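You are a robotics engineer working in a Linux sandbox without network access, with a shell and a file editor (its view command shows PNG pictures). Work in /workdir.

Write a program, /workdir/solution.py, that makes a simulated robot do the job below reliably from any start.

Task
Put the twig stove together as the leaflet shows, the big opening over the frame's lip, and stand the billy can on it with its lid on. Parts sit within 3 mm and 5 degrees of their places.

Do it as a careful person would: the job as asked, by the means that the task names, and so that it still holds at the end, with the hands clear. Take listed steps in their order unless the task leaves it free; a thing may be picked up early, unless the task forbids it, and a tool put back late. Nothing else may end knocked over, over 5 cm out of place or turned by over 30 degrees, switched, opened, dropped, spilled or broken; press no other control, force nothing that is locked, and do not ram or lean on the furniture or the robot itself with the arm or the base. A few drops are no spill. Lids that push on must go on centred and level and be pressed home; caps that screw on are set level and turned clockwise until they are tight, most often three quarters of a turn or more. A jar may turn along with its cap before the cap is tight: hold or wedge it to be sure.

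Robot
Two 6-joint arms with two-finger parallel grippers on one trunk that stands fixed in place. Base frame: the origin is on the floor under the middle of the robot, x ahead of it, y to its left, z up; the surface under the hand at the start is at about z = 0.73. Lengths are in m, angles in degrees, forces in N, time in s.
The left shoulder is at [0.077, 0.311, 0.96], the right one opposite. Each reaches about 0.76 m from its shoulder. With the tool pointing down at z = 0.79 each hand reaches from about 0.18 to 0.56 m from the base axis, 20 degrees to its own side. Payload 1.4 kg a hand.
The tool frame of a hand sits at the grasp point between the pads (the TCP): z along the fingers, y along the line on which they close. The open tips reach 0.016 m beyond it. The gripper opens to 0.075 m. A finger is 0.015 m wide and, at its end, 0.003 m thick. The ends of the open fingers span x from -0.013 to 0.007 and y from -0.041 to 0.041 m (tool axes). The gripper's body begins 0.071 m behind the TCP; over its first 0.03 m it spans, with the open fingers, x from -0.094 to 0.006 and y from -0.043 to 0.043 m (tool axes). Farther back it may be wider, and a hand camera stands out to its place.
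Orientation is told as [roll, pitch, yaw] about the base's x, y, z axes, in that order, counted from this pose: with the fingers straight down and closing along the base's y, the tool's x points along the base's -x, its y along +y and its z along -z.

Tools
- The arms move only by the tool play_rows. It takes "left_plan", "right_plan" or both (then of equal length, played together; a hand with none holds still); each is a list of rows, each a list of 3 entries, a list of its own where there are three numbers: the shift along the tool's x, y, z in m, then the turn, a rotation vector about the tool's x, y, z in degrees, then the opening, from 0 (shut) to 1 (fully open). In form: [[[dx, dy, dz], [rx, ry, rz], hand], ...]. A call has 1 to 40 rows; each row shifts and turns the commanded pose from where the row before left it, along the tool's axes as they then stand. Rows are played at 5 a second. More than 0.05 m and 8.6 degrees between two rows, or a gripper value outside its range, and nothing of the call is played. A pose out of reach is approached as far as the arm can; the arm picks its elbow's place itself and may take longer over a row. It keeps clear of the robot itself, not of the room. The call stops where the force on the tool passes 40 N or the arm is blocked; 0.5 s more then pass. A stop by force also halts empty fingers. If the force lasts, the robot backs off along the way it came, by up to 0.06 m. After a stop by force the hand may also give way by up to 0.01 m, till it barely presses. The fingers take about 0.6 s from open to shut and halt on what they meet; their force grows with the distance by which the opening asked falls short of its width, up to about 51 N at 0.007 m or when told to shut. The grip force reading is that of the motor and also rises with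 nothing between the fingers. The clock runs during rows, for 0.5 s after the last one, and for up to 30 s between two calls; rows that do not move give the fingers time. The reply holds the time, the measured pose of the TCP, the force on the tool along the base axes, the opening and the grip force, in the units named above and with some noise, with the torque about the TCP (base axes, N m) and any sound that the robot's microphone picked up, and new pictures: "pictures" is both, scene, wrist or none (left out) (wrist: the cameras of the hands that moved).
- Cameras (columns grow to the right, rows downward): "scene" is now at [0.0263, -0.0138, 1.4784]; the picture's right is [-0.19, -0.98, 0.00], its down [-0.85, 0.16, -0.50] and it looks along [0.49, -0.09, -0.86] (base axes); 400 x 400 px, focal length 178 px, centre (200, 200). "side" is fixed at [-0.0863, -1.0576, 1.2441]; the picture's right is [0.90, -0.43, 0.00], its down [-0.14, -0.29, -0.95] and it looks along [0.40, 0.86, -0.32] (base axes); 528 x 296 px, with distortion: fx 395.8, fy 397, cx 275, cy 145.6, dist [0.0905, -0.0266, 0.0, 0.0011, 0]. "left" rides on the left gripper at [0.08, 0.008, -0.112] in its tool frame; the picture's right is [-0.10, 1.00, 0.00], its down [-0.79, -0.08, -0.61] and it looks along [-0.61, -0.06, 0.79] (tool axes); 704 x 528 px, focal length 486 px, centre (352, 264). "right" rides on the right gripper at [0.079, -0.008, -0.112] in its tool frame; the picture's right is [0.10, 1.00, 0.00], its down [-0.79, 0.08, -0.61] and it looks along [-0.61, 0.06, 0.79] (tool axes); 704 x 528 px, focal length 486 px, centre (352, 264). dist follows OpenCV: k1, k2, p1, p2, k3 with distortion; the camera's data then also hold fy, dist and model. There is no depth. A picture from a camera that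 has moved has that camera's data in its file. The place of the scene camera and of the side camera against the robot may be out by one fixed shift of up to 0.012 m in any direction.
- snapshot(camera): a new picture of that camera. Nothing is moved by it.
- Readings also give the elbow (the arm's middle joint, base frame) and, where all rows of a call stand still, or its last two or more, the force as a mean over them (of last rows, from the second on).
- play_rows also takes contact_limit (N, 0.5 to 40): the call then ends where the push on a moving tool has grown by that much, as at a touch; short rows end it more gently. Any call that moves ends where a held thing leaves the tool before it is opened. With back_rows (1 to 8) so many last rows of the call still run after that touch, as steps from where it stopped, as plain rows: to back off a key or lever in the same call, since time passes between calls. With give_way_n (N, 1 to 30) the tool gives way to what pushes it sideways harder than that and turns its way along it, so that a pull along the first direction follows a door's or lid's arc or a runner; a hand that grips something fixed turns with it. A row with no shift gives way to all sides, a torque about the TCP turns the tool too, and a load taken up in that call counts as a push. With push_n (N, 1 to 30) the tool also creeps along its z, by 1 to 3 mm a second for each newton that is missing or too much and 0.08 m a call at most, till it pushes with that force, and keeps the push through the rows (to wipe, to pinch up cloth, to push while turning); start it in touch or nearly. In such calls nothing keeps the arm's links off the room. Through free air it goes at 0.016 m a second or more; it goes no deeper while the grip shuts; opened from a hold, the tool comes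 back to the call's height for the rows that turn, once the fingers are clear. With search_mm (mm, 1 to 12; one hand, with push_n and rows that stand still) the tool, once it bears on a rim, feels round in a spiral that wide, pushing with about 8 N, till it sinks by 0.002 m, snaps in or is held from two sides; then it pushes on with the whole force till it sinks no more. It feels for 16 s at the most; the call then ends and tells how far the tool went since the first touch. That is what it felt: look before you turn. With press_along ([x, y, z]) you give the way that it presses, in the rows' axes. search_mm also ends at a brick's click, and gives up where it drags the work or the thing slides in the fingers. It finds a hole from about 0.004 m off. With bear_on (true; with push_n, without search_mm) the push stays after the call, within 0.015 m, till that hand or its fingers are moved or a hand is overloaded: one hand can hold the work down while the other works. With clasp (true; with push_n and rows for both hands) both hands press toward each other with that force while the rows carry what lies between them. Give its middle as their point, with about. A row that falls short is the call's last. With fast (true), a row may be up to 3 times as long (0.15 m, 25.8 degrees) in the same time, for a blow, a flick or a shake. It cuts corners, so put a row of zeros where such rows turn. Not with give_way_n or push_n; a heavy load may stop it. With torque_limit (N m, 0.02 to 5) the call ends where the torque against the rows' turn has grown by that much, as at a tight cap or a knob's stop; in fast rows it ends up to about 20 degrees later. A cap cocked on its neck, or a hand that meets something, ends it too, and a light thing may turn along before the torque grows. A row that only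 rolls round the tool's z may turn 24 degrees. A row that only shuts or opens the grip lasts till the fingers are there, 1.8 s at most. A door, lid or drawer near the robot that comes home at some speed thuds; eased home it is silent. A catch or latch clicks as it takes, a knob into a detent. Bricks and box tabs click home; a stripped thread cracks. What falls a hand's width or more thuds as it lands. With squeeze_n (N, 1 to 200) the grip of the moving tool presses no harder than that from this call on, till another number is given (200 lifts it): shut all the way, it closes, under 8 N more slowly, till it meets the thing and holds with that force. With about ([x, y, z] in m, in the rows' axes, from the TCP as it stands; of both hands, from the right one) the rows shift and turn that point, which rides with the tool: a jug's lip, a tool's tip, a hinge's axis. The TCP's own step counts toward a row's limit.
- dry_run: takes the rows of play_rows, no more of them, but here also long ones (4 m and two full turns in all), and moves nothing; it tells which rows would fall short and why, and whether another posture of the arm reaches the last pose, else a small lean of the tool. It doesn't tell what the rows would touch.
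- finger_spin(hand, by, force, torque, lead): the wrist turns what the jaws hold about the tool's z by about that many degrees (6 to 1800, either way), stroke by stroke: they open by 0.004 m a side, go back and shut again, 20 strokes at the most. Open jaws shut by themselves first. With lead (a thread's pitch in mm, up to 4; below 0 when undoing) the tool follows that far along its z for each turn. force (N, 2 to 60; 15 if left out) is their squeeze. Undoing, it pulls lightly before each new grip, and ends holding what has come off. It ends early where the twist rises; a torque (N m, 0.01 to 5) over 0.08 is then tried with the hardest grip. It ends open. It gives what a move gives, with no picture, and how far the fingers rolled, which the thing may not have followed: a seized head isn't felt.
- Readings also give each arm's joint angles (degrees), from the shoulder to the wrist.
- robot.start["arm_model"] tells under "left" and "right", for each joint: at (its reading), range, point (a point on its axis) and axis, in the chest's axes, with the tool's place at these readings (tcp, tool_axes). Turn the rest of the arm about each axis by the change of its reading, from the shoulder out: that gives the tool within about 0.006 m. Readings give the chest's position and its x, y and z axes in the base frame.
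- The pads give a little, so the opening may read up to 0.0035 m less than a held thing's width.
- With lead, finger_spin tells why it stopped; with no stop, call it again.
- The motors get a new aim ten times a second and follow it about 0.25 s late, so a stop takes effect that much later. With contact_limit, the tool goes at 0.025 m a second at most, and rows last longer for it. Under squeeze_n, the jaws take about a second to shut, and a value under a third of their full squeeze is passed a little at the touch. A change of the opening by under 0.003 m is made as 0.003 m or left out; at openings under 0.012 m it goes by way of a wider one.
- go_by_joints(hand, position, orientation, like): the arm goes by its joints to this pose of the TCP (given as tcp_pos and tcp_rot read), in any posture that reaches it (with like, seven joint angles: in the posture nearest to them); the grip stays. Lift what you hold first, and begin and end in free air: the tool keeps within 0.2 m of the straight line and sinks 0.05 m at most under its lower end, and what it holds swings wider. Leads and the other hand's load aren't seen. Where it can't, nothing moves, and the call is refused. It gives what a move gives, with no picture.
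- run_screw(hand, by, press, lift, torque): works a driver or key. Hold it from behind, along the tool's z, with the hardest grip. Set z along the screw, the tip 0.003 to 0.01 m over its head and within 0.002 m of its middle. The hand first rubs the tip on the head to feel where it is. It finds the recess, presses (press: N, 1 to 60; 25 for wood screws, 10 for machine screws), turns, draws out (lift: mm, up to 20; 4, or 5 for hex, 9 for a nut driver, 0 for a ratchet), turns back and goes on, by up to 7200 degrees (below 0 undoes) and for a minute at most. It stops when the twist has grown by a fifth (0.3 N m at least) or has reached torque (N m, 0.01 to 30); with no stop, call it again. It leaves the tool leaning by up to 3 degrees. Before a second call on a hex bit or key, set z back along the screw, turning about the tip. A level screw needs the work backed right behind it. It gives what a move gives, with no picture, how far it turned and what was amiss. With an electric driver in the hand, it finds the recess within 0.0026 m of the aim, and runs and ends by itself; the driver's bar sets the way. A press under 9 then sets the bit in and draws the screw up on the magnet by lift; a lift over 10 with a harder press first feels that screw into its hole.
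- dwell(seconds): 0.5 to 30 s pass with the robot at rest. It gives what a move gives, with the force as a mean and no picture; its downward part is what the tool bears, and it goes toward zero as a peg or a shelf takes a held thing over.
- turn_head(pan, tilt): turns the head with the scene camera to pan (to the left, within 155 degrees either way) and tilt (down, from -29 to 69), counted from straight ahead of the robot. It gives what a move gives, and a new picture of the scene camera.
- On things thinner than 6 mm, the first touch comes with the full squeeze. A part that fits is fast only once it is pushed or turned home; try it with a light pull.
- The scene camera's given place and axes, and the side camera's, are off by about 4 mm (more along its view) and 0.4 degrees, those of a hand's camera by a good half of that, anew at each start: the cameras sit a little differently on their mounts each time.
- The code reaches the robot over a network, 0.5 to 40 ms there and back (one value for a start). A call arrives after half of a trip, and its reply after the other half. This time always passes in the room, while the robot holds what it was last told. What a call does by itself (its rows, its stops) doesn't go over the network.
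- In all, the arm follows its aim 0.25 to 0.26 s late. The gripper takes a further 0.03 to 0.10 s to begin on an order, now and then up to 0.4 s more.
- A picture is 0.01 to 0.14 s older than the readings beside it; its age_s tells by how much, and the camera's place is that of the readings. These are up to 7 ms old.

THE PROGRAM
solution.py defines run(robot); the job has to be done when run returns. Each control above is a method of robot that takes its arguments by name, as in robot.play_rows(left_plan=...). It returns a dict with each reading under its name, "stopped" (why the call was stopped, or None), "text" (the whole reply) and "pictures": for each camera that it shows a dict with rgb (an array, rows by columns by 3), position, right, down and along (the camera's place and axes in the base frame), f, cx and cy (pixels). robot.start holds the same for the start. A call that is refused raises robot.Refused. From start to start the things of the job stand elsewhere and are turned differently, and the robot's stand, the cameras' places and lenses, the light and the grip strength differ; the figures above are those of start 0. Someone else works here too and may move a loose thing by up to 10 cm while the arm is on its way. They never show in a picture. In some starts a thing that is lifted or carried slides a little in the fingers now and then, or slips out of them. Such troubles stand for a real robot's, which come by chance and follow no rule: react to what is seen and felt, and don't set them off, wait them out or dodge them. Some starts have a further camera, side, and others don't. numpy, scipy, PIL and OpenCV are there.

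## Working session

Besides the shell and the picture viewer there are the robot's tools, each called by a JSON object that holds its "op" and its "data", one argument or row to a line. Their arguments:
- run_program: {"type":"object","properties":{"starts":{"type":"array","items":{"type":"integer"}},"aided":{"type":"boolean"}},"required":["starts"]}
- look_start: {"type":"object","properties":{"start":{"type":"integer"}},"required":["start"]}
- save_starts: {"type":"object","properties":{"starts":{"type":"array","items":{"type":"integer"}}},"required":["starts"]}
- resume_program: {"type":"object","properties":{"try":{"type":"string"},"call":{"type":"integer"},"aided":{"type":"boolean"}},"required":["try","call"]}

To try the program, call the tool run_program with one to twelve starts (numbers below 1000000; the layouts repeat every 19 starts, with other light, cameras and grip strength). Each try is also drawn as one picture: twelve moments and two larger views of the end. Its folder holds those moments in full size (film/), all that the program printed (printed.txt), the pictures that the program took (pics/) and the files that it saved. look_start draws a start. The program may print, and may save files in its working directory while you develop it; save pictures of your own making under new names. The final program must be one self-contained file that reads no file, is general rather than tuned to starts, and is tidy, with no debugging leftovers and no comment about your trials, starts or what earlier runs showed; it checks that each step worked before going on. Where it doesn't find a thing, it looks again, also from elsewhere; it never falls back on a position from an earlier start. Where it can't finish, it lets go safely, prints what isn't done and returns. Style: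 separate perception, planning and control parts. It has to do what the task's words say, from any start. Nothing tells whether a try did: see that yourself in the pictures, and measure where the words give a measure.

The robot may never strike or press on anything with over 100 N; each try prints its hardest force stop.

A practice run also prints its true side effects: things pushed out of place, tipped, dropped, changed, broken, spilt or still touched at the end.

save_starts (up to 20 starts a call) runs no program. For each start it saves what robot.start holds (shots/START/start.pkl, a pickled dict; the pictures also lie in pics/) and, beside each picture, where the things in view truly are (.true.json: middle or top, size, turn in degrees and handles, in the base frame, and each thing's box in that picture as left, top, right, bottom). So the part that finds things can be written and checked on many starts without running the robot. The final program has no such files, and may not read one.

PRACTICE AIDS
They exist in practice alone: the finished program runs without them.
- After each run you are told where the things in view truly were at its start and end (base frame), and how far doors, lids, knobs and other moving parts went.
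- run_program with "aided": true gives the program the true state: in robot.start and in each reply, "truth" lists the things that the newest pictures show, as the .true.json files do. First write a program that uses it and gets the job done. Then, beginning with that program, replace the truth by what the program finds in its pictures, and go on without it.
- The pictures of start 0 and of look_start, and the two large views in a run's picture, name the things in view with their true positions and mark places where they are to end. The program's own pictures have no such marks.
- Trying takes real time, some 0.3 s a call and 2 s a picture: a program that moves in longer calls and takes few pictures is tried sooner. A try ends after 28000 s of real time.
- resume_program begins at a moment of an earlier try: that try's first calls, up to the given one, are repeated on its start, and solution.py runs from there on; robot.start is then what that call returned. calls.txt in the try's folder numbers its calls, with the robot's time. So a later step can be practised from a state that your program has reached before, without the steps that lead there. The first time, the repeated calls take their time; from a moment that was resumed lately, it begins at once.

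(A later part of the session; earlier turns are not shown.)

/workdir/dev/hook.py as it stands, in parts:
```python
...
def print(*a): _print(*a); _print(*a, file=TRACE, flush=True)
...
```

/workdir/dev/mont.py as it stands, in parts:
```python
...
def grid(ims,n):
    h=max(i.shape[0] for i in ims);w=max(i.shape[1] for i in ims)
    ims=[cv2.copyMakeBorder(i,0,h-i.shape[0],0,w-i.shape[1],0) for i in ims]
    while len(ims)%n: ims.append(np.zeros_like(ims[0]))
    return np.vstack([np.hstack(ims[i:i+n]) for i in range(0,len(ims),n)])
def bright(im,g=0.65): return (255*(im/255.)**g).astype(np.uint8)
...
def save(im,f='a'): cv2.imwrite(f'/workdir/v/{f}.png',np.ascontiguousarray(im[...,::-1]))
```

```bash
cd /workdir; sed -n 280,440p src/09_job.py
```

```text
    return pose(tipping @ seat[:3, :3], seat[:3, 3] + degrees * 2 * MM * outward)


class Fitter:
    """Takes up parts and seats them, looking before and after each move."""

    def __init__(self, world, pilot, scout):
        self.world, self.pilot, self.scout, self.drives = world, pilot, scout, pilot.drives

    def approach(self, arm, part, start, opening):
        """Takes the tool to a pose (the part's axes) just short of a part, correcting it by what its camera sees."""
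        self.pilot.hover(arm, raised(part.pose @ start, -30 * MM), 30 * MM, opening)
        for _ in range(4):
            self.scout.expect([arm], [part])
            off = miss(arm.tool.pose, part.pose @ start)
            self.drives[arm].settle(part.pose @ start, arm.tool, 1.5 * MM)
            if off < 4 * MM:
                break

    def grasp(self, arm, part, grip):
        """Shuts the fingers on a part from above. If that fails in any way, the part has to be looked for."""
        drive, options = self.drives[arm], GRIPS[part.shape]
        try:
            self.approach(arm, part, inverse(part.pose) @ raised(part.pose @ grip, options.rise), options.opening)
            if not (drive.arrive(part.pose @ grip) and drive.shut(options.widths)):
                self.let_go(arm, part)
                raise Failure(f'the fingers did not get round the {part.name}')
        except Failure:
            self.scout.missed.append(part)
            raise

    def let_go(self, arm, part):
        """Eases off, opens the fingers and lifts them clear."""
        drive, options = self.drives[arm], GRIPS[part.shape]
        drive.relax()
        drive.set_fingers(options.opening)
        drive.retreat(options.rise)

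    def pick(self, arm, part, grip):
        """Takes up a part and makes sure that it came along."""
        lift, below = lift_out(part, self.world.scene()), part.root
        self.grasp(arm, part, grip)
        self.world.pinch(arm, part, grip)
        if below is not part:
            self.world.loosen(below, on_bench_spread(1, 0.7))
        self.drives[arm].rise(lift)
        self.scout.expect([arm], [part])

    def height_seen(self, part, base, seat):
        """Looks at a part and its base, and tells how high it is over its seat."""
        self.world.loosen(part, spread(0.2, 0.2))
        self.world.loosen(base.root, on_bench_spread(0.2, 0.15))
        self.scout.expect(self.world.arms, [base, part])
        return seat_error(part, base, seat)[2]

    def align(self, arm, part, base, seat, mouth):
        """Brings a held part down to just over the mouth of its seat, as the hand cameras see it."""
        drive = self.drives[arm]
        for _ in range(4):
            drive.settle(raised(base.pose @ seat, mouth + 10 * MM), part, 1.5 * MM, tries=3)
            height = self.height_seen(part, base, seat)
            if miss(part.pose, raised(base.pose @ seat, height)) < 2.5 * MM:
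                break
        drive.settle(raised(base.pose @ seat, mouth + 4 * MM), part, 0.7 * MM)

    def enter(self, arm, part, step, seat):
        """Leads a held part through the mouth of its seat. If it keeps meeting the rim, it is tried a little aside."""
        low = max(step.fitting.depth - 8 * MM, step.fitting.hang + 2.3 * MM)
        for aside in (0, 0, 2 * MM, -2 * MM):
            aim = seat @ shift(y=aside)
            self.align(arm, part, step.base, aim, step.fitting.depth)
            if self.drives[arm].sink(step.base.pose @ aim, part, low, 5 * MM, LIGHT_PUSH) < low + 2 * MM:
                return
        raise Failure(f'the {part.name} does not go in')

    def seat(self, arm, part, step, seat):
        """Takes a part that has entered its seat down to just short of its end, in the seat's middle.

        A plate that comes to stand on the grate's edge is eased up, and goes down again with its foot turned out.
        """
        drive, base, fitting = self.drives[arm], step.base, step.fitting
        low, aim = fitting.hang + 1.7 * MM, seat
        slides_home = max(low + 1.7 * MM, fitting.depth / 9)
        for tries in range(1, 6):
            if drive.sink(base.pose @ aim, part, fitting.hang + MM, 20 * MM, fitting.push) < low:
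                drive.settle(raised(base.pose @ seat, fitting.hang), part, 0.6 * fitting.leeway)
            height = self.height_seen(part, base, seat)
            error = seat_error(part, base, seat)
            centred = np.hypot(*error[:2]) < fitting.leeway and abs(error[5]) < SQUARE
            if centred and height < (low if tries < 3 else slides_home):
                return
            if fitting is IN_SLOTS and height > slides_home:
                aim = splayed(seat, 1 + tries % 2)
                drive.glide(raised(base.pose @ aim, height + 6 * MM), part, touching=True)
        if height > slides_home:
            raise Failure(f'the {part.name} does not go down')

    def place(self, arm, part, step, seat):
        """Puts a held part in its seat and lets go."""
        base = step.base
        way_down = self.pilot.hover(arm, base.pose @ seat @ inverse(part.local), step.fitting.depth + HOVER, 0.0)
        self.scout.watch(self.world.other(arm), part, base, way_down)
        self.height_seen(part, base, seat)
        self.enter(arm, part, step, seat)
        self.seat(arm, part, step, seat)
        self.world.attach(part, base, spread((1.2, 1.2, 2), 1.2))
        self.let_go(arm, part)
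        self.world.bed(part, base, seat, step.fitting.play)
        self.scout.expect(self.world.arms, [base, part])

    def release(self, arm, place=None):
        """Lowers what a hand holds, where it is or over a place on the bench, till it rests; then lets go."""
        part = self.world.held(arm)
        try:
            self.drives[arm].sink(upright(part.pose) if place is None else place, part, -6 * MM, 8 * MM, 8 * MM)
        finally:
            self.world.put(part, None, upright(part.pose), PUT_DOWN)
            self.scout.missed.append(part)
            self.let_go(arm, part)

    def set_down(self, arm, part, place):
        """Stands a held part on the bench."""
        self.pilot.hover(arm, place @ inverse(part.local), HOVER, 0.0)
        self.release(arm, place)

    def slide(self, stroke):
        """Slides a thing to another place on the bench. A part that serves as its handle has play to take up."""
        arm, thing = stroke.arm, stroke.thing
        travel = (stroke.goal @ inverse(thing.pose) @ stroke.handle.pose - stroke.handle.pose)[:2, 3]
        beyond = HANDLE_PLAY * (stroke.handle is not thing) * travel / (np.linalg.norm(travel) + MM)
        way = line(thing.pose, stroke.goal, 4) @ inverse(thing.pose) @ stroke.handle.pose @ stroke.grip
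        self.pilot.make_way(arm, arm.solve(way)[0])
        self.grasp(arm, stroke.handle, stroke.grip)
        self.world.attach(thing, arm.tool, spread(1.5, 2))
        try:
            self.drives[arm].drag(shift(*beyond) @ stroke.goal, thing)
        finally:
            self.world.put(thing, None, upright(thing.pose), PUT_DOWN)
            self.scout.missed.append(thing)
            self.let_go(arm, stroke.handle)

    def take_up(self, part, rescue):
        """Takes up a fallen sheet. To pinch its edges, the fingertips go down till they meet what it lies on."""
        arm, options, drive = rescue.arm, rescue.options, self.drives[rescue.arm]
        self.approach(arm, part, backed_off(rescue.grip, options.rise), options.opening)
        self.scout.missed.append(part)
        by_edges = abs(rescue.held[1, 1]) < 0.7
        there = drive.arrive(part.pose @ backed_off(rescue.grip, 5 * MM * by_edges))
        if there and by_edges:
            drive.sink(part.pose @ rescue.grip, arm.tool, -5 * MM, 4 * MM, 7 * MM)
        if not (there and drive.shut(options.widths)):
            drive.back_out(options.opening)
            raise Failure(f'the fingers did not get round the {part.name}')
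        self.world.put(part, arm.tool, inverse(rescue.held), spread(2, 2))
        part.grip = rescue.held
        drive.rise(RESCUE_LIFT)

    def hand_over(self, arm, part, handover):
        """Offers a held sheet in mid air, and has the other hand look at it and take it."""
        taker, options = self.world.other(arm), GRIPS[part.shape]
        self.pilot.travel(arm, handover.posture, 0.0)
```

```bash
cd /workdir; cat src/06_world.py
```

```text
# ======================================================================================================
# Perception: one Kalman filter over the places of the things and the errors of the arms
# ======================================================================================================

SEEN_PLAINLY, SEEN_WELL, SEEN = 0.75, 0.62, 0.48     # share of a model's edge points that meet an edge
FEWEST_POINTS = 35
SURPRISE = 22
FIT_FLOOR, GROUP_FLOOR = spread(0.15, 0.1), spread(1.0, 0.7)
RANGE_ERROR = 0.0025                                 # of a fit, along the line of sight
SEARCH_FLOOR, ANY_ROUND_TURN = spread(0.8, 0.6), spread(0, (0, 0, 3))
PINCHED_FLAT, PINCHED_ROUND = spread((1.5, 0.4, 1.5), (0.6, 1.5, 0.6)), spread((2.5, 1, 2.5), 3.5)
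UNKNOWN_PLACE = spread((16, 16, 0.5), (0.15, 0.15, 8))


def on_bench_spread(millimetres, degrees):
    return spread((millimetres, millimetres, 0.01), (0.01, 0.01, degrees))


def nearest_turn(part, place):
    """Of the poses in which a part looks as it does at place, the nearest to its own."""
    period = 360 / part.shape.symmetry if part.shape.symmetry else 1e-6
    return place @ turn('z', period * round(yaw_of(inverse(place) @ part.pose) / period))


def seat_error(part, base, seat):
    return motion_between(nearest_turn(part, base.pose @ seat), part.pose)


class Body:
    """Something rigid whose pose is estimated against its parent (None: the base frame)."""

    def __init__(self, parent, local, covariance):
        self.parent, self.local, self.prior = parent, local, covariance

    @property
    def pose(self):
        return self.local if self.parent is None else self.parent.pose @ self.local

    def slopes(self):
        return adjoint(self.pose)

    def correct(self, change):
        self.local = self.local @ twist(change)


class Thing(Body):
    """A part of the kit or a holder. It is lost until a hand camera has found it."""

    def __init__(self, name, shape, blob, holder=None, slot=None):
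        super().__init__(holder, np.eye(4) if slot is None else slot, spread((1.5, 0.6, 0.5), (1.5, 0.4, 0.5)))
        self.name, self.shape, self.blob, self.lost = name, shape, blob, holder is None
        self.holder, self.home = holder, slot            # where it is kept: on a holder, or (None) on the bench
        self.grip = None                                 # the tool's pose, in its axes, when it was last pinched

    @property
    def root(self):
        return self.parent.root if isinstance(self.parent, Thing) else self

    @property
    def on_bench(self):
        return self.parent is None

    @property
    def fallen(self):
        return self.on_bench and self.shape.sheet

    @property
    def in_hand(self):
        return not self.on_bench and self.root is self

    def edge_on(self, camera):
        return self.shape.edge_on((inverse(self.pose) @ camera)[:3, 3])

    def about_pads(self, covariance):
        """A held thing's covariance from one that is given about the pads, in the tool's axes."""
        carry = adjoint(inverse(self.local) @ shift(z=PAD_MIDDLE))
        return carry @ covariance @ carry.T

    @property
    def slip(self):
        """How far the thing may have shifted when it is not where it is expected."""
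        if self.in_hand:
            return self.about_pads(spread((5, 1, 5), (5, 8, 5) if self.shape.rounds else (2, 8, 2)))
        return on_bench_spread(7, 5) if self.on_bench and not self.fallen else spread(2.5, 2.5)


class Arm:
    """An arm's readings and how they err: each joint has an offset, sags under weight and has play."""
    OFFSET, SAG, PLAY = slice(0, 6), slice(6, 12), slice(12, 18)
    PLAY_SPREAD = np.array([0.11, 0.14, 0.08, 0.15, 0.1, 0.06]) * DEG
    JOLT = np.diag(np.r_[np.zeros(12), 3 * PLAY_SPREAD] ** 2)
    parent = None

    def __init__(self, side, tool, picture):
        self.side, self.read, self.opening, self.lens = side, backward(side, tool)[0], 1.0, picture
        self.errors = np.r_[np.zeros(6), np.array([0, 0.7, 1.5, 4.5, 4.5, 0]) * DEG, np.zeros(6)]
        self.prior = np.diag(np.r_[np.array([1, 1.3, 1.3, 2.2, 1.6, 2.2, 0, 0.7, 2, 1.5, 2, 0]) * DEG,
                                   self.PLAY_SPREAD] ** 2)
        self.mount = inverse(tool) @ camera_pose(picture)
        self.tool = Body(self, np.eye(4), spread(2, 0.05))
        self.camera = Body(self.tool, self.mount, spread((1.7, 1.7, 2.5), 0.2))
        self.correct(0)

    def error_at(self, joints):
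        errors = self.errors
        return errors[self.OFFSET] + errors[self.SAG] * gravity_levers(self.side, joints) + errors[self.PLAY]

    def solve(self, tools):
        """True joint angles for true poses of the tool, and their slack."""
        return backward(self.side, tools @ inverse(self.tool.local), self.errors[self.OFFSET])

    def slopes(self):
        columns = jacobian(self.side, self.joints)
        return np.hstack([columns, columns * gravity_levers(self.side, self.joints), columns])

    def correct(self, change):
        self.errors = self.errors + change
        self.joints = self.read + self.error_at(self.read + self.errors[self.OFFSET])
        self.pose = forward(self.side, self.joints).tool


class World:
    """The estimates of all bodies with their joint covariance."""

    def __init__(self, arms, things):
        self.arms, self.things = arms, things
        bodies = [body for arm in arms for body in (arm, arm.tool, arm.camera)] + things
        ends = np.cumsum([len(body.prior) for body in bodies])
        self.index = {body: slice(end - len(body.prior), end) for body, end in zip(bodies, ends)}
        self.covariance = np.zeros((ends[-1], ends[-1]))
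        for body in bodies:
            self.loosen(body, body.prior)

    def other(self, arm):
        return self.arms[arm is self.arms[0]]

    def family(self, thing):
        """A thing and all that it carries."""
        return [thing] + [member for child in self.things if child.parent is thing for member in self.family(child)]

    def held(self, arm):
        return next((thing for thing in self.things if thing.parent is arm.tool), None)

    def members(self, things):
        return [(thing.shape, inverse(things[0].pose) @ thing.pose) for thing in things]

    def scene(self):
        """The poses of the things that are neither lost nor in a hand."""
        return {thing: thing.pose for thing in self.things if thing.root.on_bench and not thing.root.lost}

    def load(self, arm):
        """Balls, in the tool's axes, that stand for what an arm holds."""
        held = self.held(arm)
        members = self.members(self.family(held)) if held else []
        points = [apply(held.local @ at, shape.skeleton) for shape, at in members]
        return np.pad(np.vstack(points + [np.zeros((0, 3))]), ((0, 0), (0, 1)), constant_values=2 * MM)

    def _slopes(self, body, against):
        """How a body's small motion against another, in its own axes, depends on the state."""
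        result = np.zeros((6, len(self.covariance)))
        for link, sign in ((body, 1), (against, -1)):
            while link is not None:
                result[:, self.index[link]] += sign * link.slopes()
                link = link.parent
        return adjoint(inverse(body.pose)) @ result

    def doubt(self, body, against):
        slopes = self._slopes(body, against)
        return slopes @ self.covariance @ slopes.T

    def loosen(self, body, covariance):
        self.covariance[self.index[body], self.index[body]] += covariance

    def put(self, thing, parent, local, covariance):
        """Starts a thing's estimate afresh."""
        thing.parent, thing.local = parent, local
        self.covariance[self.index[thing]] = self.covariance[:, self.index[thing]] = 0
        self.loosen(thing, covariance)

    def lose(self, thing, near):
        """Takes in that a thing has to be looked for on the bench, near a pose."""
        self.put(thing, None, upright(near), UNKNOWN_PLACE)
        thing.lost = True

    def attach(self, thing, parent, covariance):
        """From now on a thing goes with this parent; covariance tells how far it may shift as that begins."""
        change = np.eye(len(self.covariance))
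        change[self.index[thing]] = self._slopes(thing, parent)
        thing.local, thing.parent = thing.pose if parent is None else inverse(parent.pose) @ thing.pose, parent
        self.covariance = change @ self.covariance @ change.T
        self.loosen(thing, covariance)

    def take_reading(self, arm, tool):
        """Follows an arm to a new reading; the farther a joint has turned, the less is known of its play."""
        read = backward(arm.side, tool)[0]
        travel, arm.read = abs(read - arm.read), read
        kept = np.r_[np.ones(12), np.exp(-travel / (20 * DEG))]
        self.covariance[self.index[arm]] *= kept[:, None]
        self.covariance[:, self.index[arm]] *= kept
        self.loosen(arm, np.diag(np.r_[np.zeros(12), arm.PLAY_SPREAD ** 2 * (1 - np.exp(-travel / (2 * DEG)))]))
        arm.correct(arm.errors * (kept - 1))

    def pinch(self, arm, part, grip):
        """From now on a part goes with a hand, whose pads have centred it and turned it flat to them."""
        in_plane = motion_between(grip, inverse(part.pose) @ arm.tool.pose) * (1, 0, 1, 0, 1, 0)
        part.parent, part.local, part.grip = arm.tool, inverse(grip @ twist(in_plane)), grip
        self.put(part, arm.tool, part.local, part.about_pads(PINCHED_ROUND if part.shape.rounds else PINCHED_FLAT))

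    def _weighing(self, slopes, information, floor):
        return np.linalg.inv(np.eye(6) + information @ (slopes @ self.covariance @ slopes.T + floor))

    def _update(self, slopes, information, evidence, floor):
        gain = self.covariance @ slopes.T
        weighed = gain @ self._weighing(slopes, information, floor)
        self.covariance = self.covariance - weighed @ information @ gain.T
        self.covariance = (self.covariance + self.covariance.T) / 2
        for body, index in self.index.items():
            body.correct(weighed[index] @ evidence)

    def absorb(self, arm, thing, fit, floor):
        """Takes in a fit. If it is a surprise, the thing may have slipped or an arm's joints may have given."""
        evidence = fit.information @ motion_between(inverse(arm.camera.pose) @ thing.pose, fit.pose) + fit.pull
        off = np.linalg.solve(fit.information + np.linalg.inv(spread(30, 20)), evidence)
        ray = RANGE_ERROR * np.r_[inverse(fit.pose)[:3, 3], 0, 0, 0]
        slopes, floor = self._slopes(thing, arm.camera), floor + np.outer(ray, ray)
        if off @ self._weighing(slopes, fit.information, floor) @ fit.information @ off > SURPRISE:
            self.loosen(thing, thing.slip)
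            for suspect in self.arms:
                self.loosen(suspect, Arm.JOLT * (abs(slopes[:, self.index[suspect]]).max() > MM))
        self._update(slopes, fit.information, evidence, floor)

    def bed(self, part, base, seat, play):
        """Takes in that a part lies in its seat within play, if that agrees with what was seen; tells if so."""
        off = motion_between(part.pose, nearest_turn(part, base.pose @ seat))
        slopes, information = self._slopes(part, base), np.linalg.inv(play)
        agrees = off @ self._weighing(slopes, information, 0) @ information @ off < SURPRISE
        if agrees:
            self._update(slopes, information, information @ off, 0)
        return agrees

    def screen(self, arm, camera, apart):
        """A test of which points (axes of that camera pose) the other arm or things not in apart hide."""
        other = self.other(arm)
        centres, radii = arm_balls(other.side, other.joints, other.opening)
        centres = apply(inverse(camera), centres)
        solids = [(thing.shape, inverse(thing.pose) @ camera) for thing in self.things
                  if thing not in apart and not thing.root.lost]

        def blocked(points):
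            along = np.clip(points @ centres.T / (points ** 2).sum(1, keepdims=True), 0, 1)
            hidden = (np.linalg.norm(along[..., None] * points[:, None] - centres, axis=2) < radii + MM).any(1)
            for shape, place in solids:
                hidden |= shape.hides(place[:3, 3], apply(place, points))
            return hidden

        return blocked

    def shown(self, arm, camera, group, members=None):
        """The edges of a group, or of members in its stead, that a hand camera would see from a pose."""
        return visible_edges(arm.lens, free_view(arm.lens, arm.mount, arm.opening), inverse(camera) @ group[0].pose,
                             members or self.members(group), self.screen(arm, camera, group))


class Sighting:
    """One picture of a hand camera, compared with the world and taken into it."""

    def __init__(self, world, arm, picture):
        self.world, self.arm = world, arm
        world.take_reading(arm, camera_pose(picture) @ inverse(arm.mount))
        self.photo = Photo(picture, free_view(picture, arm.mount, arm.opening))

    def _in_camera(self, thing):
        return inverse(self.arm.camera.pose) @ thing.pose

    def follow(self, group):
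        """The evidence that a rigid group is near its expected place: above 0 for it, below 0 against it.

        Sheets that are seen edge on do not tell where their holder is, so enough has to show besides them.
        """
        thing, world, photo, camera = group[0], self.world, self.photo, self.arm.camera.pose
        telling = [member for member in group if member is thing or not member.edge_on(camera)]
        count = len(world.shown(self.arm, camera, telling).points)
        if count < FEWEST_POINTS:
            return 0.0
        members, expected, blocked = world.members(group), self._in_camera(thing), world.screen(self.arm, camera, group)
        near = 3 * world.doubt(thing, self.arm.camera) + SEARCH_FLOOR + ANY_ROUND_TURN * bool(thing.shape.rounds)
        fit, edge_on = photo.match(members, [expected], near, blocked), thing.edge_on(camera)
        if fit.share < SEEN_WELL and not edge_on:
            wide = photo.match(members, [expected], near + thing.slip, blocked)
            if wide.share > SEEN_WELL and wide.count > 2 * FEWEST_POINTS and wide.merit > 1.3 * fit.merit + 5:
                fit = wide
        if fit.share < SEEN:
            return (fit.share - SEEN_WELL) * count * (count > 2 * FEWEST_POINTS and not (edge_on and thing.in_hand))
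        if not edge_on and fit.count >= FEWEST_POINTS:
            world.absorb(self.arm, thing, fit, FIT_FLOOR if len(group) == 1 else GROUP_FLOOR)
        return 1.0 if edge_on else (fit.share - CHANCE_HITS) * fit.count

    def check(self, focus):
        """Follows all groups in view, then the things in focus one by one. Tells the evidence for each."""
        evidence = {}
        for root in dict.fromkeys(thing.root for thing in focus + self.world.things if not thing.root.lost):
            group = self.world.family(root)
            evidence[root] = self.follow(group)
            if len(group) > 1 and evidence[root]:
                for thing in group:
                    if (thing in focus or evidence[root] < 0) and (thing is root or evidence[root] > 0):
                        evidence[thing] = max(self.follow([thing]), evidence.get(thing, -np.inf))
        return evidence

    def search(self, thing):
        """Looks for a lost thing on the bench near its guessed place, at any turn; tells how well it shows."""
        world, shape, group = self.world, thing.shape, self.world.family(thing)
        members, blocked = world.members(group), world.screen(self.arm, self.arm.camera.pose, group)
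        count = 24 // shape.symmetry if shape.symmetry else 1
        guesses = [self._in_camera(thing) @ turn('z', 15 * k) for k in range(count)]
        fit = self.photo.match(members, guesses, world.doubt(thing, self.arm.camera) + SEARCH_FLOOR, blocked)
        for _ in range(2 * bool(fit.count and shape.look_alikes)):
            others = [self.photo.match(members, [fit.pose @ other], spread((5, 5, 2), (1.5, 1.5, 3)), blocked)
                      for other in shape.look_alikes]
            best = max([fit] + others, key=lambda fit: fit.merit)
            if best is fit:
                break
            fit = best
        if fit.share < (SEEN + SEEN_WELL) / 2 or fit.count < 2 * FEWEST_POINTS:
            return 0.0
        world.put(thing, None, upright(self.arm.camera.pose @ fit.pose), UNKNOWN_PLACE)
        world.absorb(self.arm, thing, fit, GROUP_FLOOR)
        return fit.share

    def search_hand(self, thing):
        """Looks for a held thing at any swing about the pads. Tells whether it is as expected; None if unseen."""
        world, pads, camera = self.world, shift(z=PAD_MIDDLE), self.arm.camera.pose
        guesses = [inverse(camera) @ thing.parent.pose @ pads @ turn('y', angle) @ inverse(thing.grip @ pads)
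                   for angle in range(0, 360, 15)]
        guesses = [guess for guess in guesses if not thing.shape.edge_on(inverse(guess)[:3, 3])]
        group, play = world.family(thing), 2 * thing.slip + spread(3, 1)
        fit = self.photo.match(world.members(group), guesses, play, world.screen(self.arm, camera, group))
        if fit.share < SEEN_WELL or fit.count < 2 * FEWEST_POINTS:
            return None
        as_expected = gap(fit.pose, self._in_camera(thing)) < 15 * MM
        if not as_expected:
            world.put(thing, thing.parent, inverse(thing.parent.pose) @ camera @ fit.pose, 2 * thing.slip)
        world.absorb(self.arm, thing, fit, FIT_FLOOR)
        return as_expected

    def mark_turn(self, thing):
        """By how many degrees a thing's lip or handle shows turned from where it is expected, or None."""
        mark, place = thing.shape.mark, self._in_camera(thing)
        blocked = self.world.screen(self.arm, self.arm.camera.pose, self.world.family(thing))

        def hidden(points):
            return blocked(points) | mark.rest.hides(inverse(place)[:3, 3], apply(inverse(place), points))

        guesses = [place @ turn('z', 360 * k / mark.turns) for k in range(mark.turns)]
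        play = spread(0.8, (0.4, 0.4, 0.3 * mark.turns))
        fit = self.photo.match([(mark.shape, np.eye(4))], guesses, play, hidden)
        return yaw_of(inverse(place) @ fit.pose) if fit.share > SEEN and fit.merit > 6 else None
```

```bash
cd /workdir; head -5 runs/041_start168/calls.txt | cut -c1-300; awk 'length>0' runs/041_start168/calls.txt | wc -l; ls runs/041_start168/pics | wc -l; ls runs/041_start168/pics | head -400 | grep png | tr '\n' ' '; cat dev/mont.py; cat dev/show.py
```

```text
1 2.0 s play_rows
2 3.3 s play_rows
3 4.4 s turn_head
4 10.3 s play_rows
5 10.3 s snapshot
1368
864
000_left.png 000_right.png 000_scene.png 000_side.png 003_scene.png 006_left.png 008_left.png 011_right.png 013_right.png 016_right.png 020_right.png 023_left.png 026_left.png 029_left.png 032_right.png 035_left.png 037_left.png 050_right.png 054_left.png 057_left.png 072_left.png 075_left.png 077_left.png 089_left.png 091_left.png 094_left.png 1003_left.png 1004_right.png 1007_left.png 1008_right.png 1011_left.png 1012_right.png 1015_left.png 1016_right.png 1019_left.png 1020_right.png 1024_left.png 1025_right.png 1028_left.png 1030_left.png 1032_left.png 1035_left.png 1041_left.png 1044_left.png 1045_right.png 1047_left.png 1048_right.png 105_left.png 1060_left.png 1061_right.png 1064_left.png 1065_right.png 1068_left.png 1069_right.png 1072_left.png 1073_right.png 1076_left.png 1077_right.png 1081_left.png 1082_right.png 1086_left.png 1087_right.png 108_left.png 1095_left.png 1096_right.png 1099_left.png 1100_right.png 1103_left.png 1104_right.png 1107_left.png 1108_right.png 110_left.png 1112_left.png 1113_right.png 1118_left.png 1119_right.png 1123_left.png 1124_right.png 1126_left.png 1127_right.png 1138_left.png 1139_right.png 1142_left.png 1143_right.png 1146_left.png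 1147_right.png 1151_left.png 1152_right.png 1154_right.png 1156_left.png 1158_left.png 1160_left.png 1162_left.png 1164_left.png 1166_left.png 1172_left.png 1175_left.png 1176_right.png 1180_left.png 1181_right.png 1197_left.png 1198_right.png 1200_left.png 1201_right.png 1203_left.png 1204_right.png 1207_left.png 1208_right.png 1210_right.png 1212_right.png 1214_left.png 1216_left.png 1220_left.png 1222_right.png 1225_right.png 1227_right.png 1229_right.png 1232_right.png 1244_left.png 1246_left.png 1249_left.png 124_left.png 1252_left.png 1260_left.png 1263_left.png 1264_right.png 1266_left.png 1267_right.png 126_left.png 1278_left.png 1279_right.png 1290_left.png 1291_right.png 1294_left.png 1295_right.png 1298_left.png 1299_right.png 1303_left.png 1304_right.png 1306_right.png 1308_left.png 130_left.png 1310_left.png 1312_left.png 1314_right.png 1317_left.png 1319_left.png 1323_left.png 1327_left.png 1328_right.png 1330_left.png 1331_right.png 1340_left.png 1341_right.png 1343_left.png 1344_right.png 1346_left.png 1347_right.png 1349_left.png 1350_right.png 1352_left.png 1353_right.png 1356_left.png 1357_right.png 1360_left.png 1361_right.png 1362_left.png 1363_right.png 1365_left.png 1367_right.png 1370_right.png 1372_right.png 1374_left.png 1376_left.png 1378_left.png 1381_right.png 1383_right.png 1390_right.png 1394_left.png 1395_right.png 1397_left.png 1398_right.png 1400_left.png 1401_right.png 1408_left.png 1409_right.png 1412_left.png 1413_right.png 1416_left.png 1417_right.png 1418_left.png 1419_right.png 1421_right.png 1423_right.png 1425_right.png 1428_left.png 142_left.png 1430_left.png 1432_left.png 145_left.png import pickle,sys,cv2,numpy as np
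def load(run): return pickle.load(open(f'/workdir/runs/{run}/log.pkl','rb'))
def grid(ims,n):
    h=max(i.shape[0] for i in ims);w=max(i.shape[1] for i in ims)
    ims=[cv2.copyMakeBorder(i,0,h-i.shape[0],0,w-i.shape[1],0) for i in ims]
    while len(ims)%n: ims.append(np.zeros_like(ims[0]))
    return np.vstack([np.hstack(ims[i:i+n]) for i in range(0,len(ims),n)])
def bright(im,g=0.65): return (255*(im/255.)**g).astype(np.uint8)
def pics(L,key=''):
    out=[]
    for tag,r in L:
        if tag.startswith(key):
            for c,p in r['pictures'].items(): out.append((tag,c,p,r))
    return out
def save(im,f='a'): cv2.imwrite(f'/workdir/v/{f}.png',np.ascontiguousarray(im[...,::-1]))
"""usage: show.py RUN n1 n2 ... : overlays of the estimated poses on the logged pictures"""
from lib import *
import os
L,M=mont.load(sys.argv[1]);R={r['n']:r for r in L if 'n' in r}
SH={'frame':FRAME,'lid':LID,'billy can':CAN,'plate holder':RACK,'bar rest':REST,'grate':GRATE,'feed plate':FEED_PLATE,'vent plate':VENT_PLATE,'pot bar':BAR}
ims=[];S=float(os.environ.get('S',1));raw=os.environ.get('RAW')
for n in map(int,sys.argv[2:]):
    r=R[n];pic={**r['pic'],'rgb':cv2.imdecode(r['pic']['rgb'],1)};free=free_view(pic,r['mount'],r['opening'])
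    mem=[(SH[nm],inverse(r['cam'])@p) for nm,p,lost in r['poses'] if not lost]
    im=overlay(pic,free,[(np.eye(4),mem)] if mem and not raw else [],S)
    cv2.putText(im,'#%d %s'%(n,r['side']),(5,18),0,.6,(255,255,0),2);ims.append(im);print(n,r['side'],r['fits'])
mont.save(mont.grid(ims,int(os.environ.get('N',min(len(ims),2 if len(ims)<5 else 3)))))
```

```bash
cd /workdir; cat > dev/ms.py <<'E'
"""usage: ms.py RUN lo hi [scale] [cols]: montage of the saved pictures numbered lo..hi"""
import sys,glob,os,cv2,numpy as np,mont
run,lo,hi=sys.argv[1],int(sys.argv[2]),int(sys.argv[3]);S=float(sys.argv[4]) if len(sys.argv)>4 else .35;N=int(sys.argv[5]) if len(sys.argv)>5 else 6
fs=sorted([f for f in glob.glob(f'/workdir/runs/{run}/pics/*.png') if lo<=int(os.path.basename(f).split('_')[0])<=hi and 'scene' not in f and 'side' not in f],key=lambda f:int(os.path.basename(f).split('_')[0]))
ims=[]
for f in fs:
    im=mont.bright(cv2.resize(cv2.imread(f)[...,::-1],None,fx=S,fy=S,interpolation=cv2.INTER_AREA));cv2.putText(im,os.path.basename(f)[:-4],(3,14),0,.5,(255,255,0),1);ims.append(im)
print(len(ims));mont.save(mont.grid(ims,N))
E
cd dev; python ms.py 041_start168 300 520 .33 8
```

```text
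42
```

View /workdir/v/a.png

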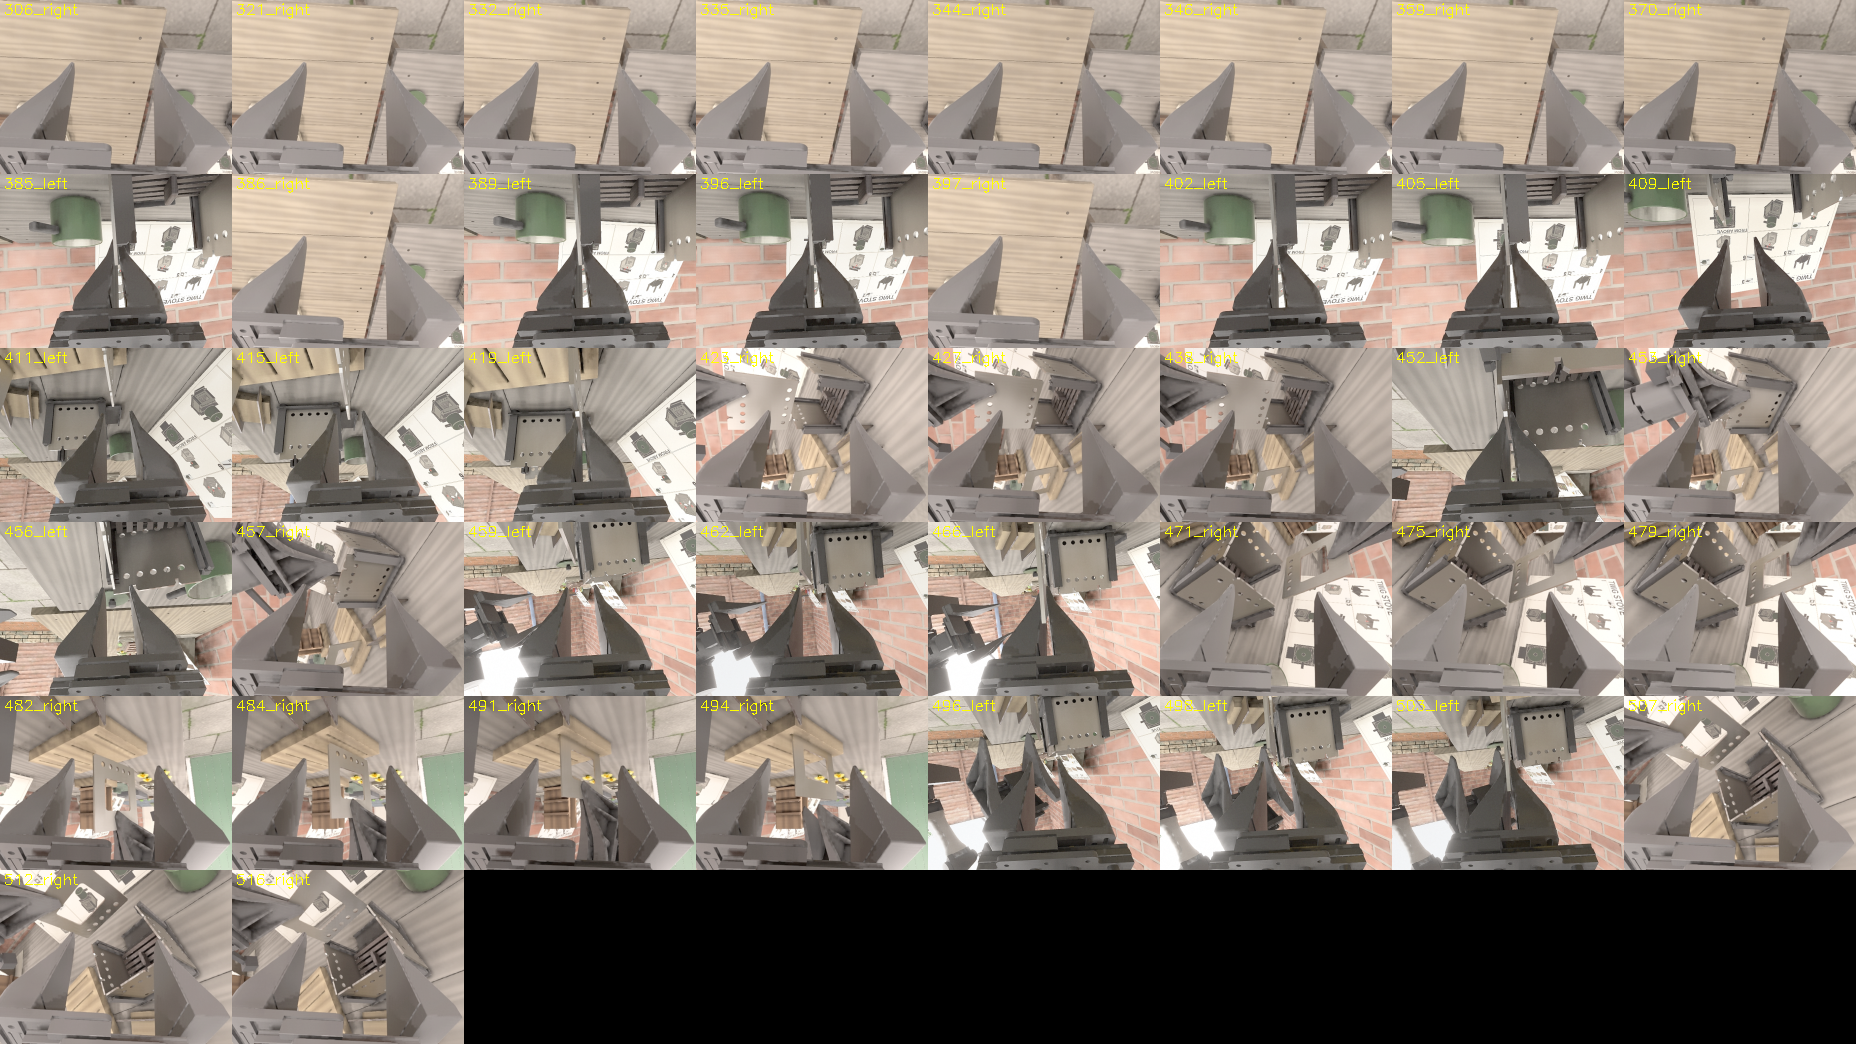

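```bash
cd /workdir/dev; python ms.py 041_start168 396 412 .9 3; cd ..; cat src/08_control.py
```

```text
6


# ======================================================================================================
# Control
# ======================================================================================================

BRISK, STEADY, GENTLE = 36 * MM, 22 * MM, 7 * MM         # way per row
FRICTION = np.array([0.12, 0.68, 0.45, 0.42, 0.18, 0.12]) * DEG      # by which a turning joint trails its command
TRIM_GAINS = np.array([0.8, 0.8, 0.45, 0.45, 0.8, 0.8])              # lower for the joints that stick and slip
SLIGHT_TURN, SCATTER, MOST_BIAS = 0.15 * DEG, 1.5 * DEG, 4 * DEG
ROWS_PER_CALL = 40
MISS_WEIGHTS = np.array([1, 1, 0.4, 0.03, 0.03, 0.05])
HEADROOM = 20 * MM


def reading(reply, side):
    rotation = Rotation.from_euler('xyz', reply[side + '_tcp_rot'], degrees=True).as_matrix()
    return pose(rotation, reply[side + '_tcp_pos']) @ TOOL_DOWN


def miss(actual, wanted):
    """How far something is off its pose, with most weight on where it is sideways."""
    turned = motion_between(wanted, actual)[3:]
    return np.linalg.norm(np.r_[actual[:3, 3] - wanted[:3, 3], wanted[:3, :3] @ turned] * MISS_WEIGHTS)


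def directions(start, path):
    """The way, from -1 to 1, in which each joint is turning at each posture of a path."""
    ways, behind = [], start
    for posture in path:
        behind = np.clip(behind, posture - SLIGHT_TURN, posture + SLIGHT_TURN)
        ways.append((posture - behind) / SLIGHT_TURN)
    return np.array(ways)


class Drive:
    """Moves one arm. Its soft joints come to rest short of their command, so it aims that much beyond."""

    def __init__(self, robot, world, arm):
        self.robot, self.world, self.arm = robot, world, arm
        self.command = forward(arm.side, arm.read).tool
        self.aim, self.bias = arm.joints, np.zeros(6)    # the last posture asked for, and each joint's steady lag
        self.width = FULL_OPENING

    @property
    def dropped(self):
        """The part that the hand should hold, if its fingers have shut on nothing."""
        return self.world.held(self.arm) if self.width < THINNEST else None

    def _play(self, rows):
        side = self.arm.side
        for first in range(0, len(rows), ROWS_PER_CALL):
            plan = [[row[:3].tolist(), (row[3:] / DEG).tolist(), float(self.arm.opening)]
                    for row in rows[first:first + ROWS_PER_CALL]]
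            try:
                reply = self.robot.play_rows(**{side + '_plan': plan})
            except self.robot.Refused as refusal:
                self.command = forward(side, self.arm.read).tool
                raise Failure(f'a move of the {side} arm was refused ({refusal})') from refusal
            for arm in self.world.arms:
                self.world.take_reading(arm, reading(reply, arm.side))
            self.width = reply[side + '_grip_width']
            if reply['stopped']:
                self.command = reading(reply, side)
                raise Failure(f'the {side} arm was stopped ({reply["stopped"]})')
            if self.dropped:
                raise Failure(f'the {self.dropped.name} has slipped out')

    def _trim(self, wanted):
        """Learns from how far the joints are off a posture. Too large a bias is moved into the command."""
        side, short = self.arm.side, wanted - self.arm.joints
        self.bias = self.bias + short - (1 - TRIM_GAINS) * np.clip(short, -SCATTER, SCATTER)
        if abs(self.bias).max() > MOST_BIAS:
            self.command, self.bias = forward(side, backward(side, self.command)[0] - self.bias).tool, np.zeros(6)

    def follow(self, path, pace, touching=False):
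        """Goes through these postures (true joint angles) and comes to rest."""
        arm, rows, path = self.arm, [], np.array(path)
        commands = path - arm.error_at(path) + self.bias + FRICTION * directions(arm.joints, path)
        for target in forward(arm.side, np.clip(commands, JOINT_LOW, JOINT_HIGH)).tool:
            motion = motion_between(self.command, target)
            count = int(max(np.linalg.norm(motion[:3]) / (1.3 * pace), np.linalg.norm(motion[3:]) / (8 * DEG))) + 1
            for place in line(self.command, target, count):
                rows.append(motion_between(self.command, place))
                self.command = place
        self.aim = path[-1]
        self._play(rows + [np.zeros(6)])
        if not touching:
            self._trim(self.aim)

    def travel(self, corners):
        """Goes along a route, with a short rest at each corner so as not to cut it."""
        path, last, pace = [], self.arm.joints, STEADY if self.world.held(self.arm) else BRISK
        for corner in corners:
            path += [*joint_line(self.arm.side, last, corner, pace), corner]
            last = corner
        self.follow(path, pace)

    def _postures(self, places, body):
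        joints, slack = self.arm.solve(places @ inverse(body.pose) @ self.arm.tool.pose)
        if slack[-1] < -3:
            raise Failure(f'the {self.arm.side} arm does not reach that far')
        return joints

    def glide(self, goal, body, touching=False):
        """Takes the tool, or a body that goes with it, straight to goal."""
        places = line(body.pose, goal, int(gap(body.pose, goal) / GENTLE) + 1)
        self.follow(self._postures(places, body), GENTLE, touching)

    def rise(self, height):
        self.glide(raised(self.arm.tool.pose, height), self.arm.tool)

    def relax(self):
        """Stops pushing, if something holds the arm off its aim."""
        if gap(forward(self.arm.side, self.aim).tool, self.arm.pose) > 4 * MM:
            self.follow([self.arm.joints], GENTLE, touching=True)

    def retreat(self, height):
        """Takes the tool up by height: straight, or as much back along its fingers as the reach demands."""
        tool = self.arm.tool.pose
        back = tool @ shift(z=height / min(tool[2, 2], -0.5))
        goals = line(raised(tool, height), back, 3)
        goals = np.vstack([[raised(tool, height)], goals])
        self.glide(goals[np.argmax(np.minimum(self.arm.solve(goals)[1], 1))], self.arm.tool)

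    def settle(self, goal, body, tolerance, tries=6):
        """Brings a body that goes with the tool to goal, going by the readings; tells how far off it stays."""
        stuck = 0
        for _ in range(tries):
            before = miss(body.pose, goal)
            if before < tolerance or stuck == 2:
                break
            self.glide(goal, body)
            stuck = stuck + 1 if miss(body.pose, goal) > max(0.9 * before, 5 * MM) else 0
        return miss(body.pose, goal)

    def sink(self, seat, body, low, stride, push):
        """Lowers a body over a seat till it is low, or lags by push behind its aim; tells its height.

        It may touch things on the way, so it is trimmed only sideways.
        """
        aim = height = body.pose[2, 3] - seat[2, 3]
        for _ in range(20):
            if height < low or height - aim > push:
                break
            aim -= min(stride, height - low + 1.3 * MM)
            self.glide(raised(seat, aim), body, touching=True)
            height = body.pose[2, 3] - seat[2, 3]
            self._trim(self._postures(raised(seat, height)[None], body)[0])
        return height

    def drag(self, goal, body):
        """Slides a body over the bench to goal, aiming beyond it by as much as it stays behind."""
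        aim = goal
        for _ in range(3):
            self.glide(aim, body, touching=True)
            behind = motion_between(body.pose, goal) * (1, 1, 0, 0, 0, 1)
            if not 2.5 * MM < gap(twist(behind), np.eye(4)) < 30 * MM:
                break
            aim = aim @ twist(0.8 * behind)

    def set_fingers(self, opening):
        self.arm.opening = opening
        self._play([np.zeros(6)] * 4)

    def arrive(self, goal):
        """Takes the tool straight to goal; tells whether it got there without meeting anything."""
        tool = self.arm.tool
        with contextlib.suppress(Failure):
            self.glide(goal, tool, touching=True)
            return gap(tool.pose, goal) < 9 * MM and self.settle(goal, tool, 1.5 * MM) < 4 * MM
        return False

    def shut(self, widths):
        """Shuts the fingers; tells whether they halt between these two widths, with no stop by force."""
        with contextlib.suppress(Failure):
            self.set_fingers(0.0)
            return widths[0] < self.width < widths[1]
        return False

    def back_out(self, opening):
        """Eases off, opens the fingers and draws them back along their length."""
        self.relax()
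        self.set_fingers(opening)
        self.glide(backed_off(self.arm.tool.pose, 35 * MM), self.arm.tool)

    def picture(self):
        return self.robot.snapshot(camera=self.arm.side)['pictures'][self.arm.side]


class Pilot:
    """Takes the arms about the bench, clear of the things and of each other."""

    def __init__(self, robot, world, random):
        self.world, self.random, self.patch = world, random, None
        self.drives = {arm: Drive(robot, world, arm) for arm in world.arms}

    def space(self, arm, opening=None, other_postures=()):
        return live_space(self.world, self.patch, arm, opening, other_postures)

    def withdraw(self, arm):
        """Lifts a hand till neither it nor its load is in or against anything, straight up if it reaches."""
        space, tool = self.space(arm), arm.tool.pose
        space.other_arm = None
        if space.clearance(arm.joints[None])[0] >= 4 * MM:
            return
        up, back, inward = np.array([0, 0, 1]), -tool[:3, 2], SHOULDER[arm.side] - tool[:3, 3]
        inward /= np.linalg.norm(inward)
        for way in (up, (up + back) / 2, back, (2 * up + inward) / 3, (up + inward) / 2, (up + 3 * inward) / 4):
            goals = np.array([shift(*way * length) @ tool for length in np.arange(5, 140, 5) * MM])
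            joints, slack = arm.solve(goals)
            way_out = (space.clearance(joints) > 8 * MM) & (slack > -3)
            if way_out.any():
                return self.drives[arm].glide(goals[way_out.argmax()], arm.tool)
        raise Failure(f'the {arm.side} hand cannot get clear')

    def make_way(self, arm, postures):
        """Parks the other arm if it is near any of these postures of an arm."""
        space = self.space(arm)
        space.solids = []
        beside_other = space.clearance(postures)
        space.other_arm = None
        if (beside_other < np.minimum(space.clearance(postures), 40 * MM)).any():
            self.park(self.world.other(arm))

    def try_route(self, arm, goal, opening):
        """Takes an arm to a posture if there is a clear route past the other one; tells if so."""
        self.withdraw(arm)
        route = plan_route(self.space(arm, max(arm.opening, opening)), goal, self.random)
        if route is not None:
            arm.opening = opening
            self.drives[arm].travel(route)
        return route is not None

    def park(self, arm):
        goal = PARKED[arm.side]
        if abs(arm.joints - goal).max() > 6 * DEG and not self.try_route(arm, goal, arm.opening):
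            raise Failure(f'there is no clear way back for the {arm.side} arm')

    def travel(self, arm, goal, opening):
        """Takes an arm to a posture by a clear route; the other one makes way if it has to."""
        self.make_way(arm, goal[None])
        if not self.try_route(arm, goal, opening):
            self.park(self.world.other(arm))
            if not self.try_route(arm, goal, opening):
                raise Failure(f'there is no clear way for the {arm.side} arm')

    def hover(self, arm, tool, height, opening):
        """Takes the tool to a height over a pose, or a little more, and tells the postures of the way down."""
        heights = (height + HEADROOM, height + HEADROOM / 2, height, height / 2, 0)
        joints, slack = arm.solve(np.array([raised(tool, height) for height in heights]))
        self.make_way(arm, joints)
        self.travel(arm, joints[0 if slack[0] > 3 else 1 if slack[1] > 3 else 2], opening)
        return joints[2:]
```

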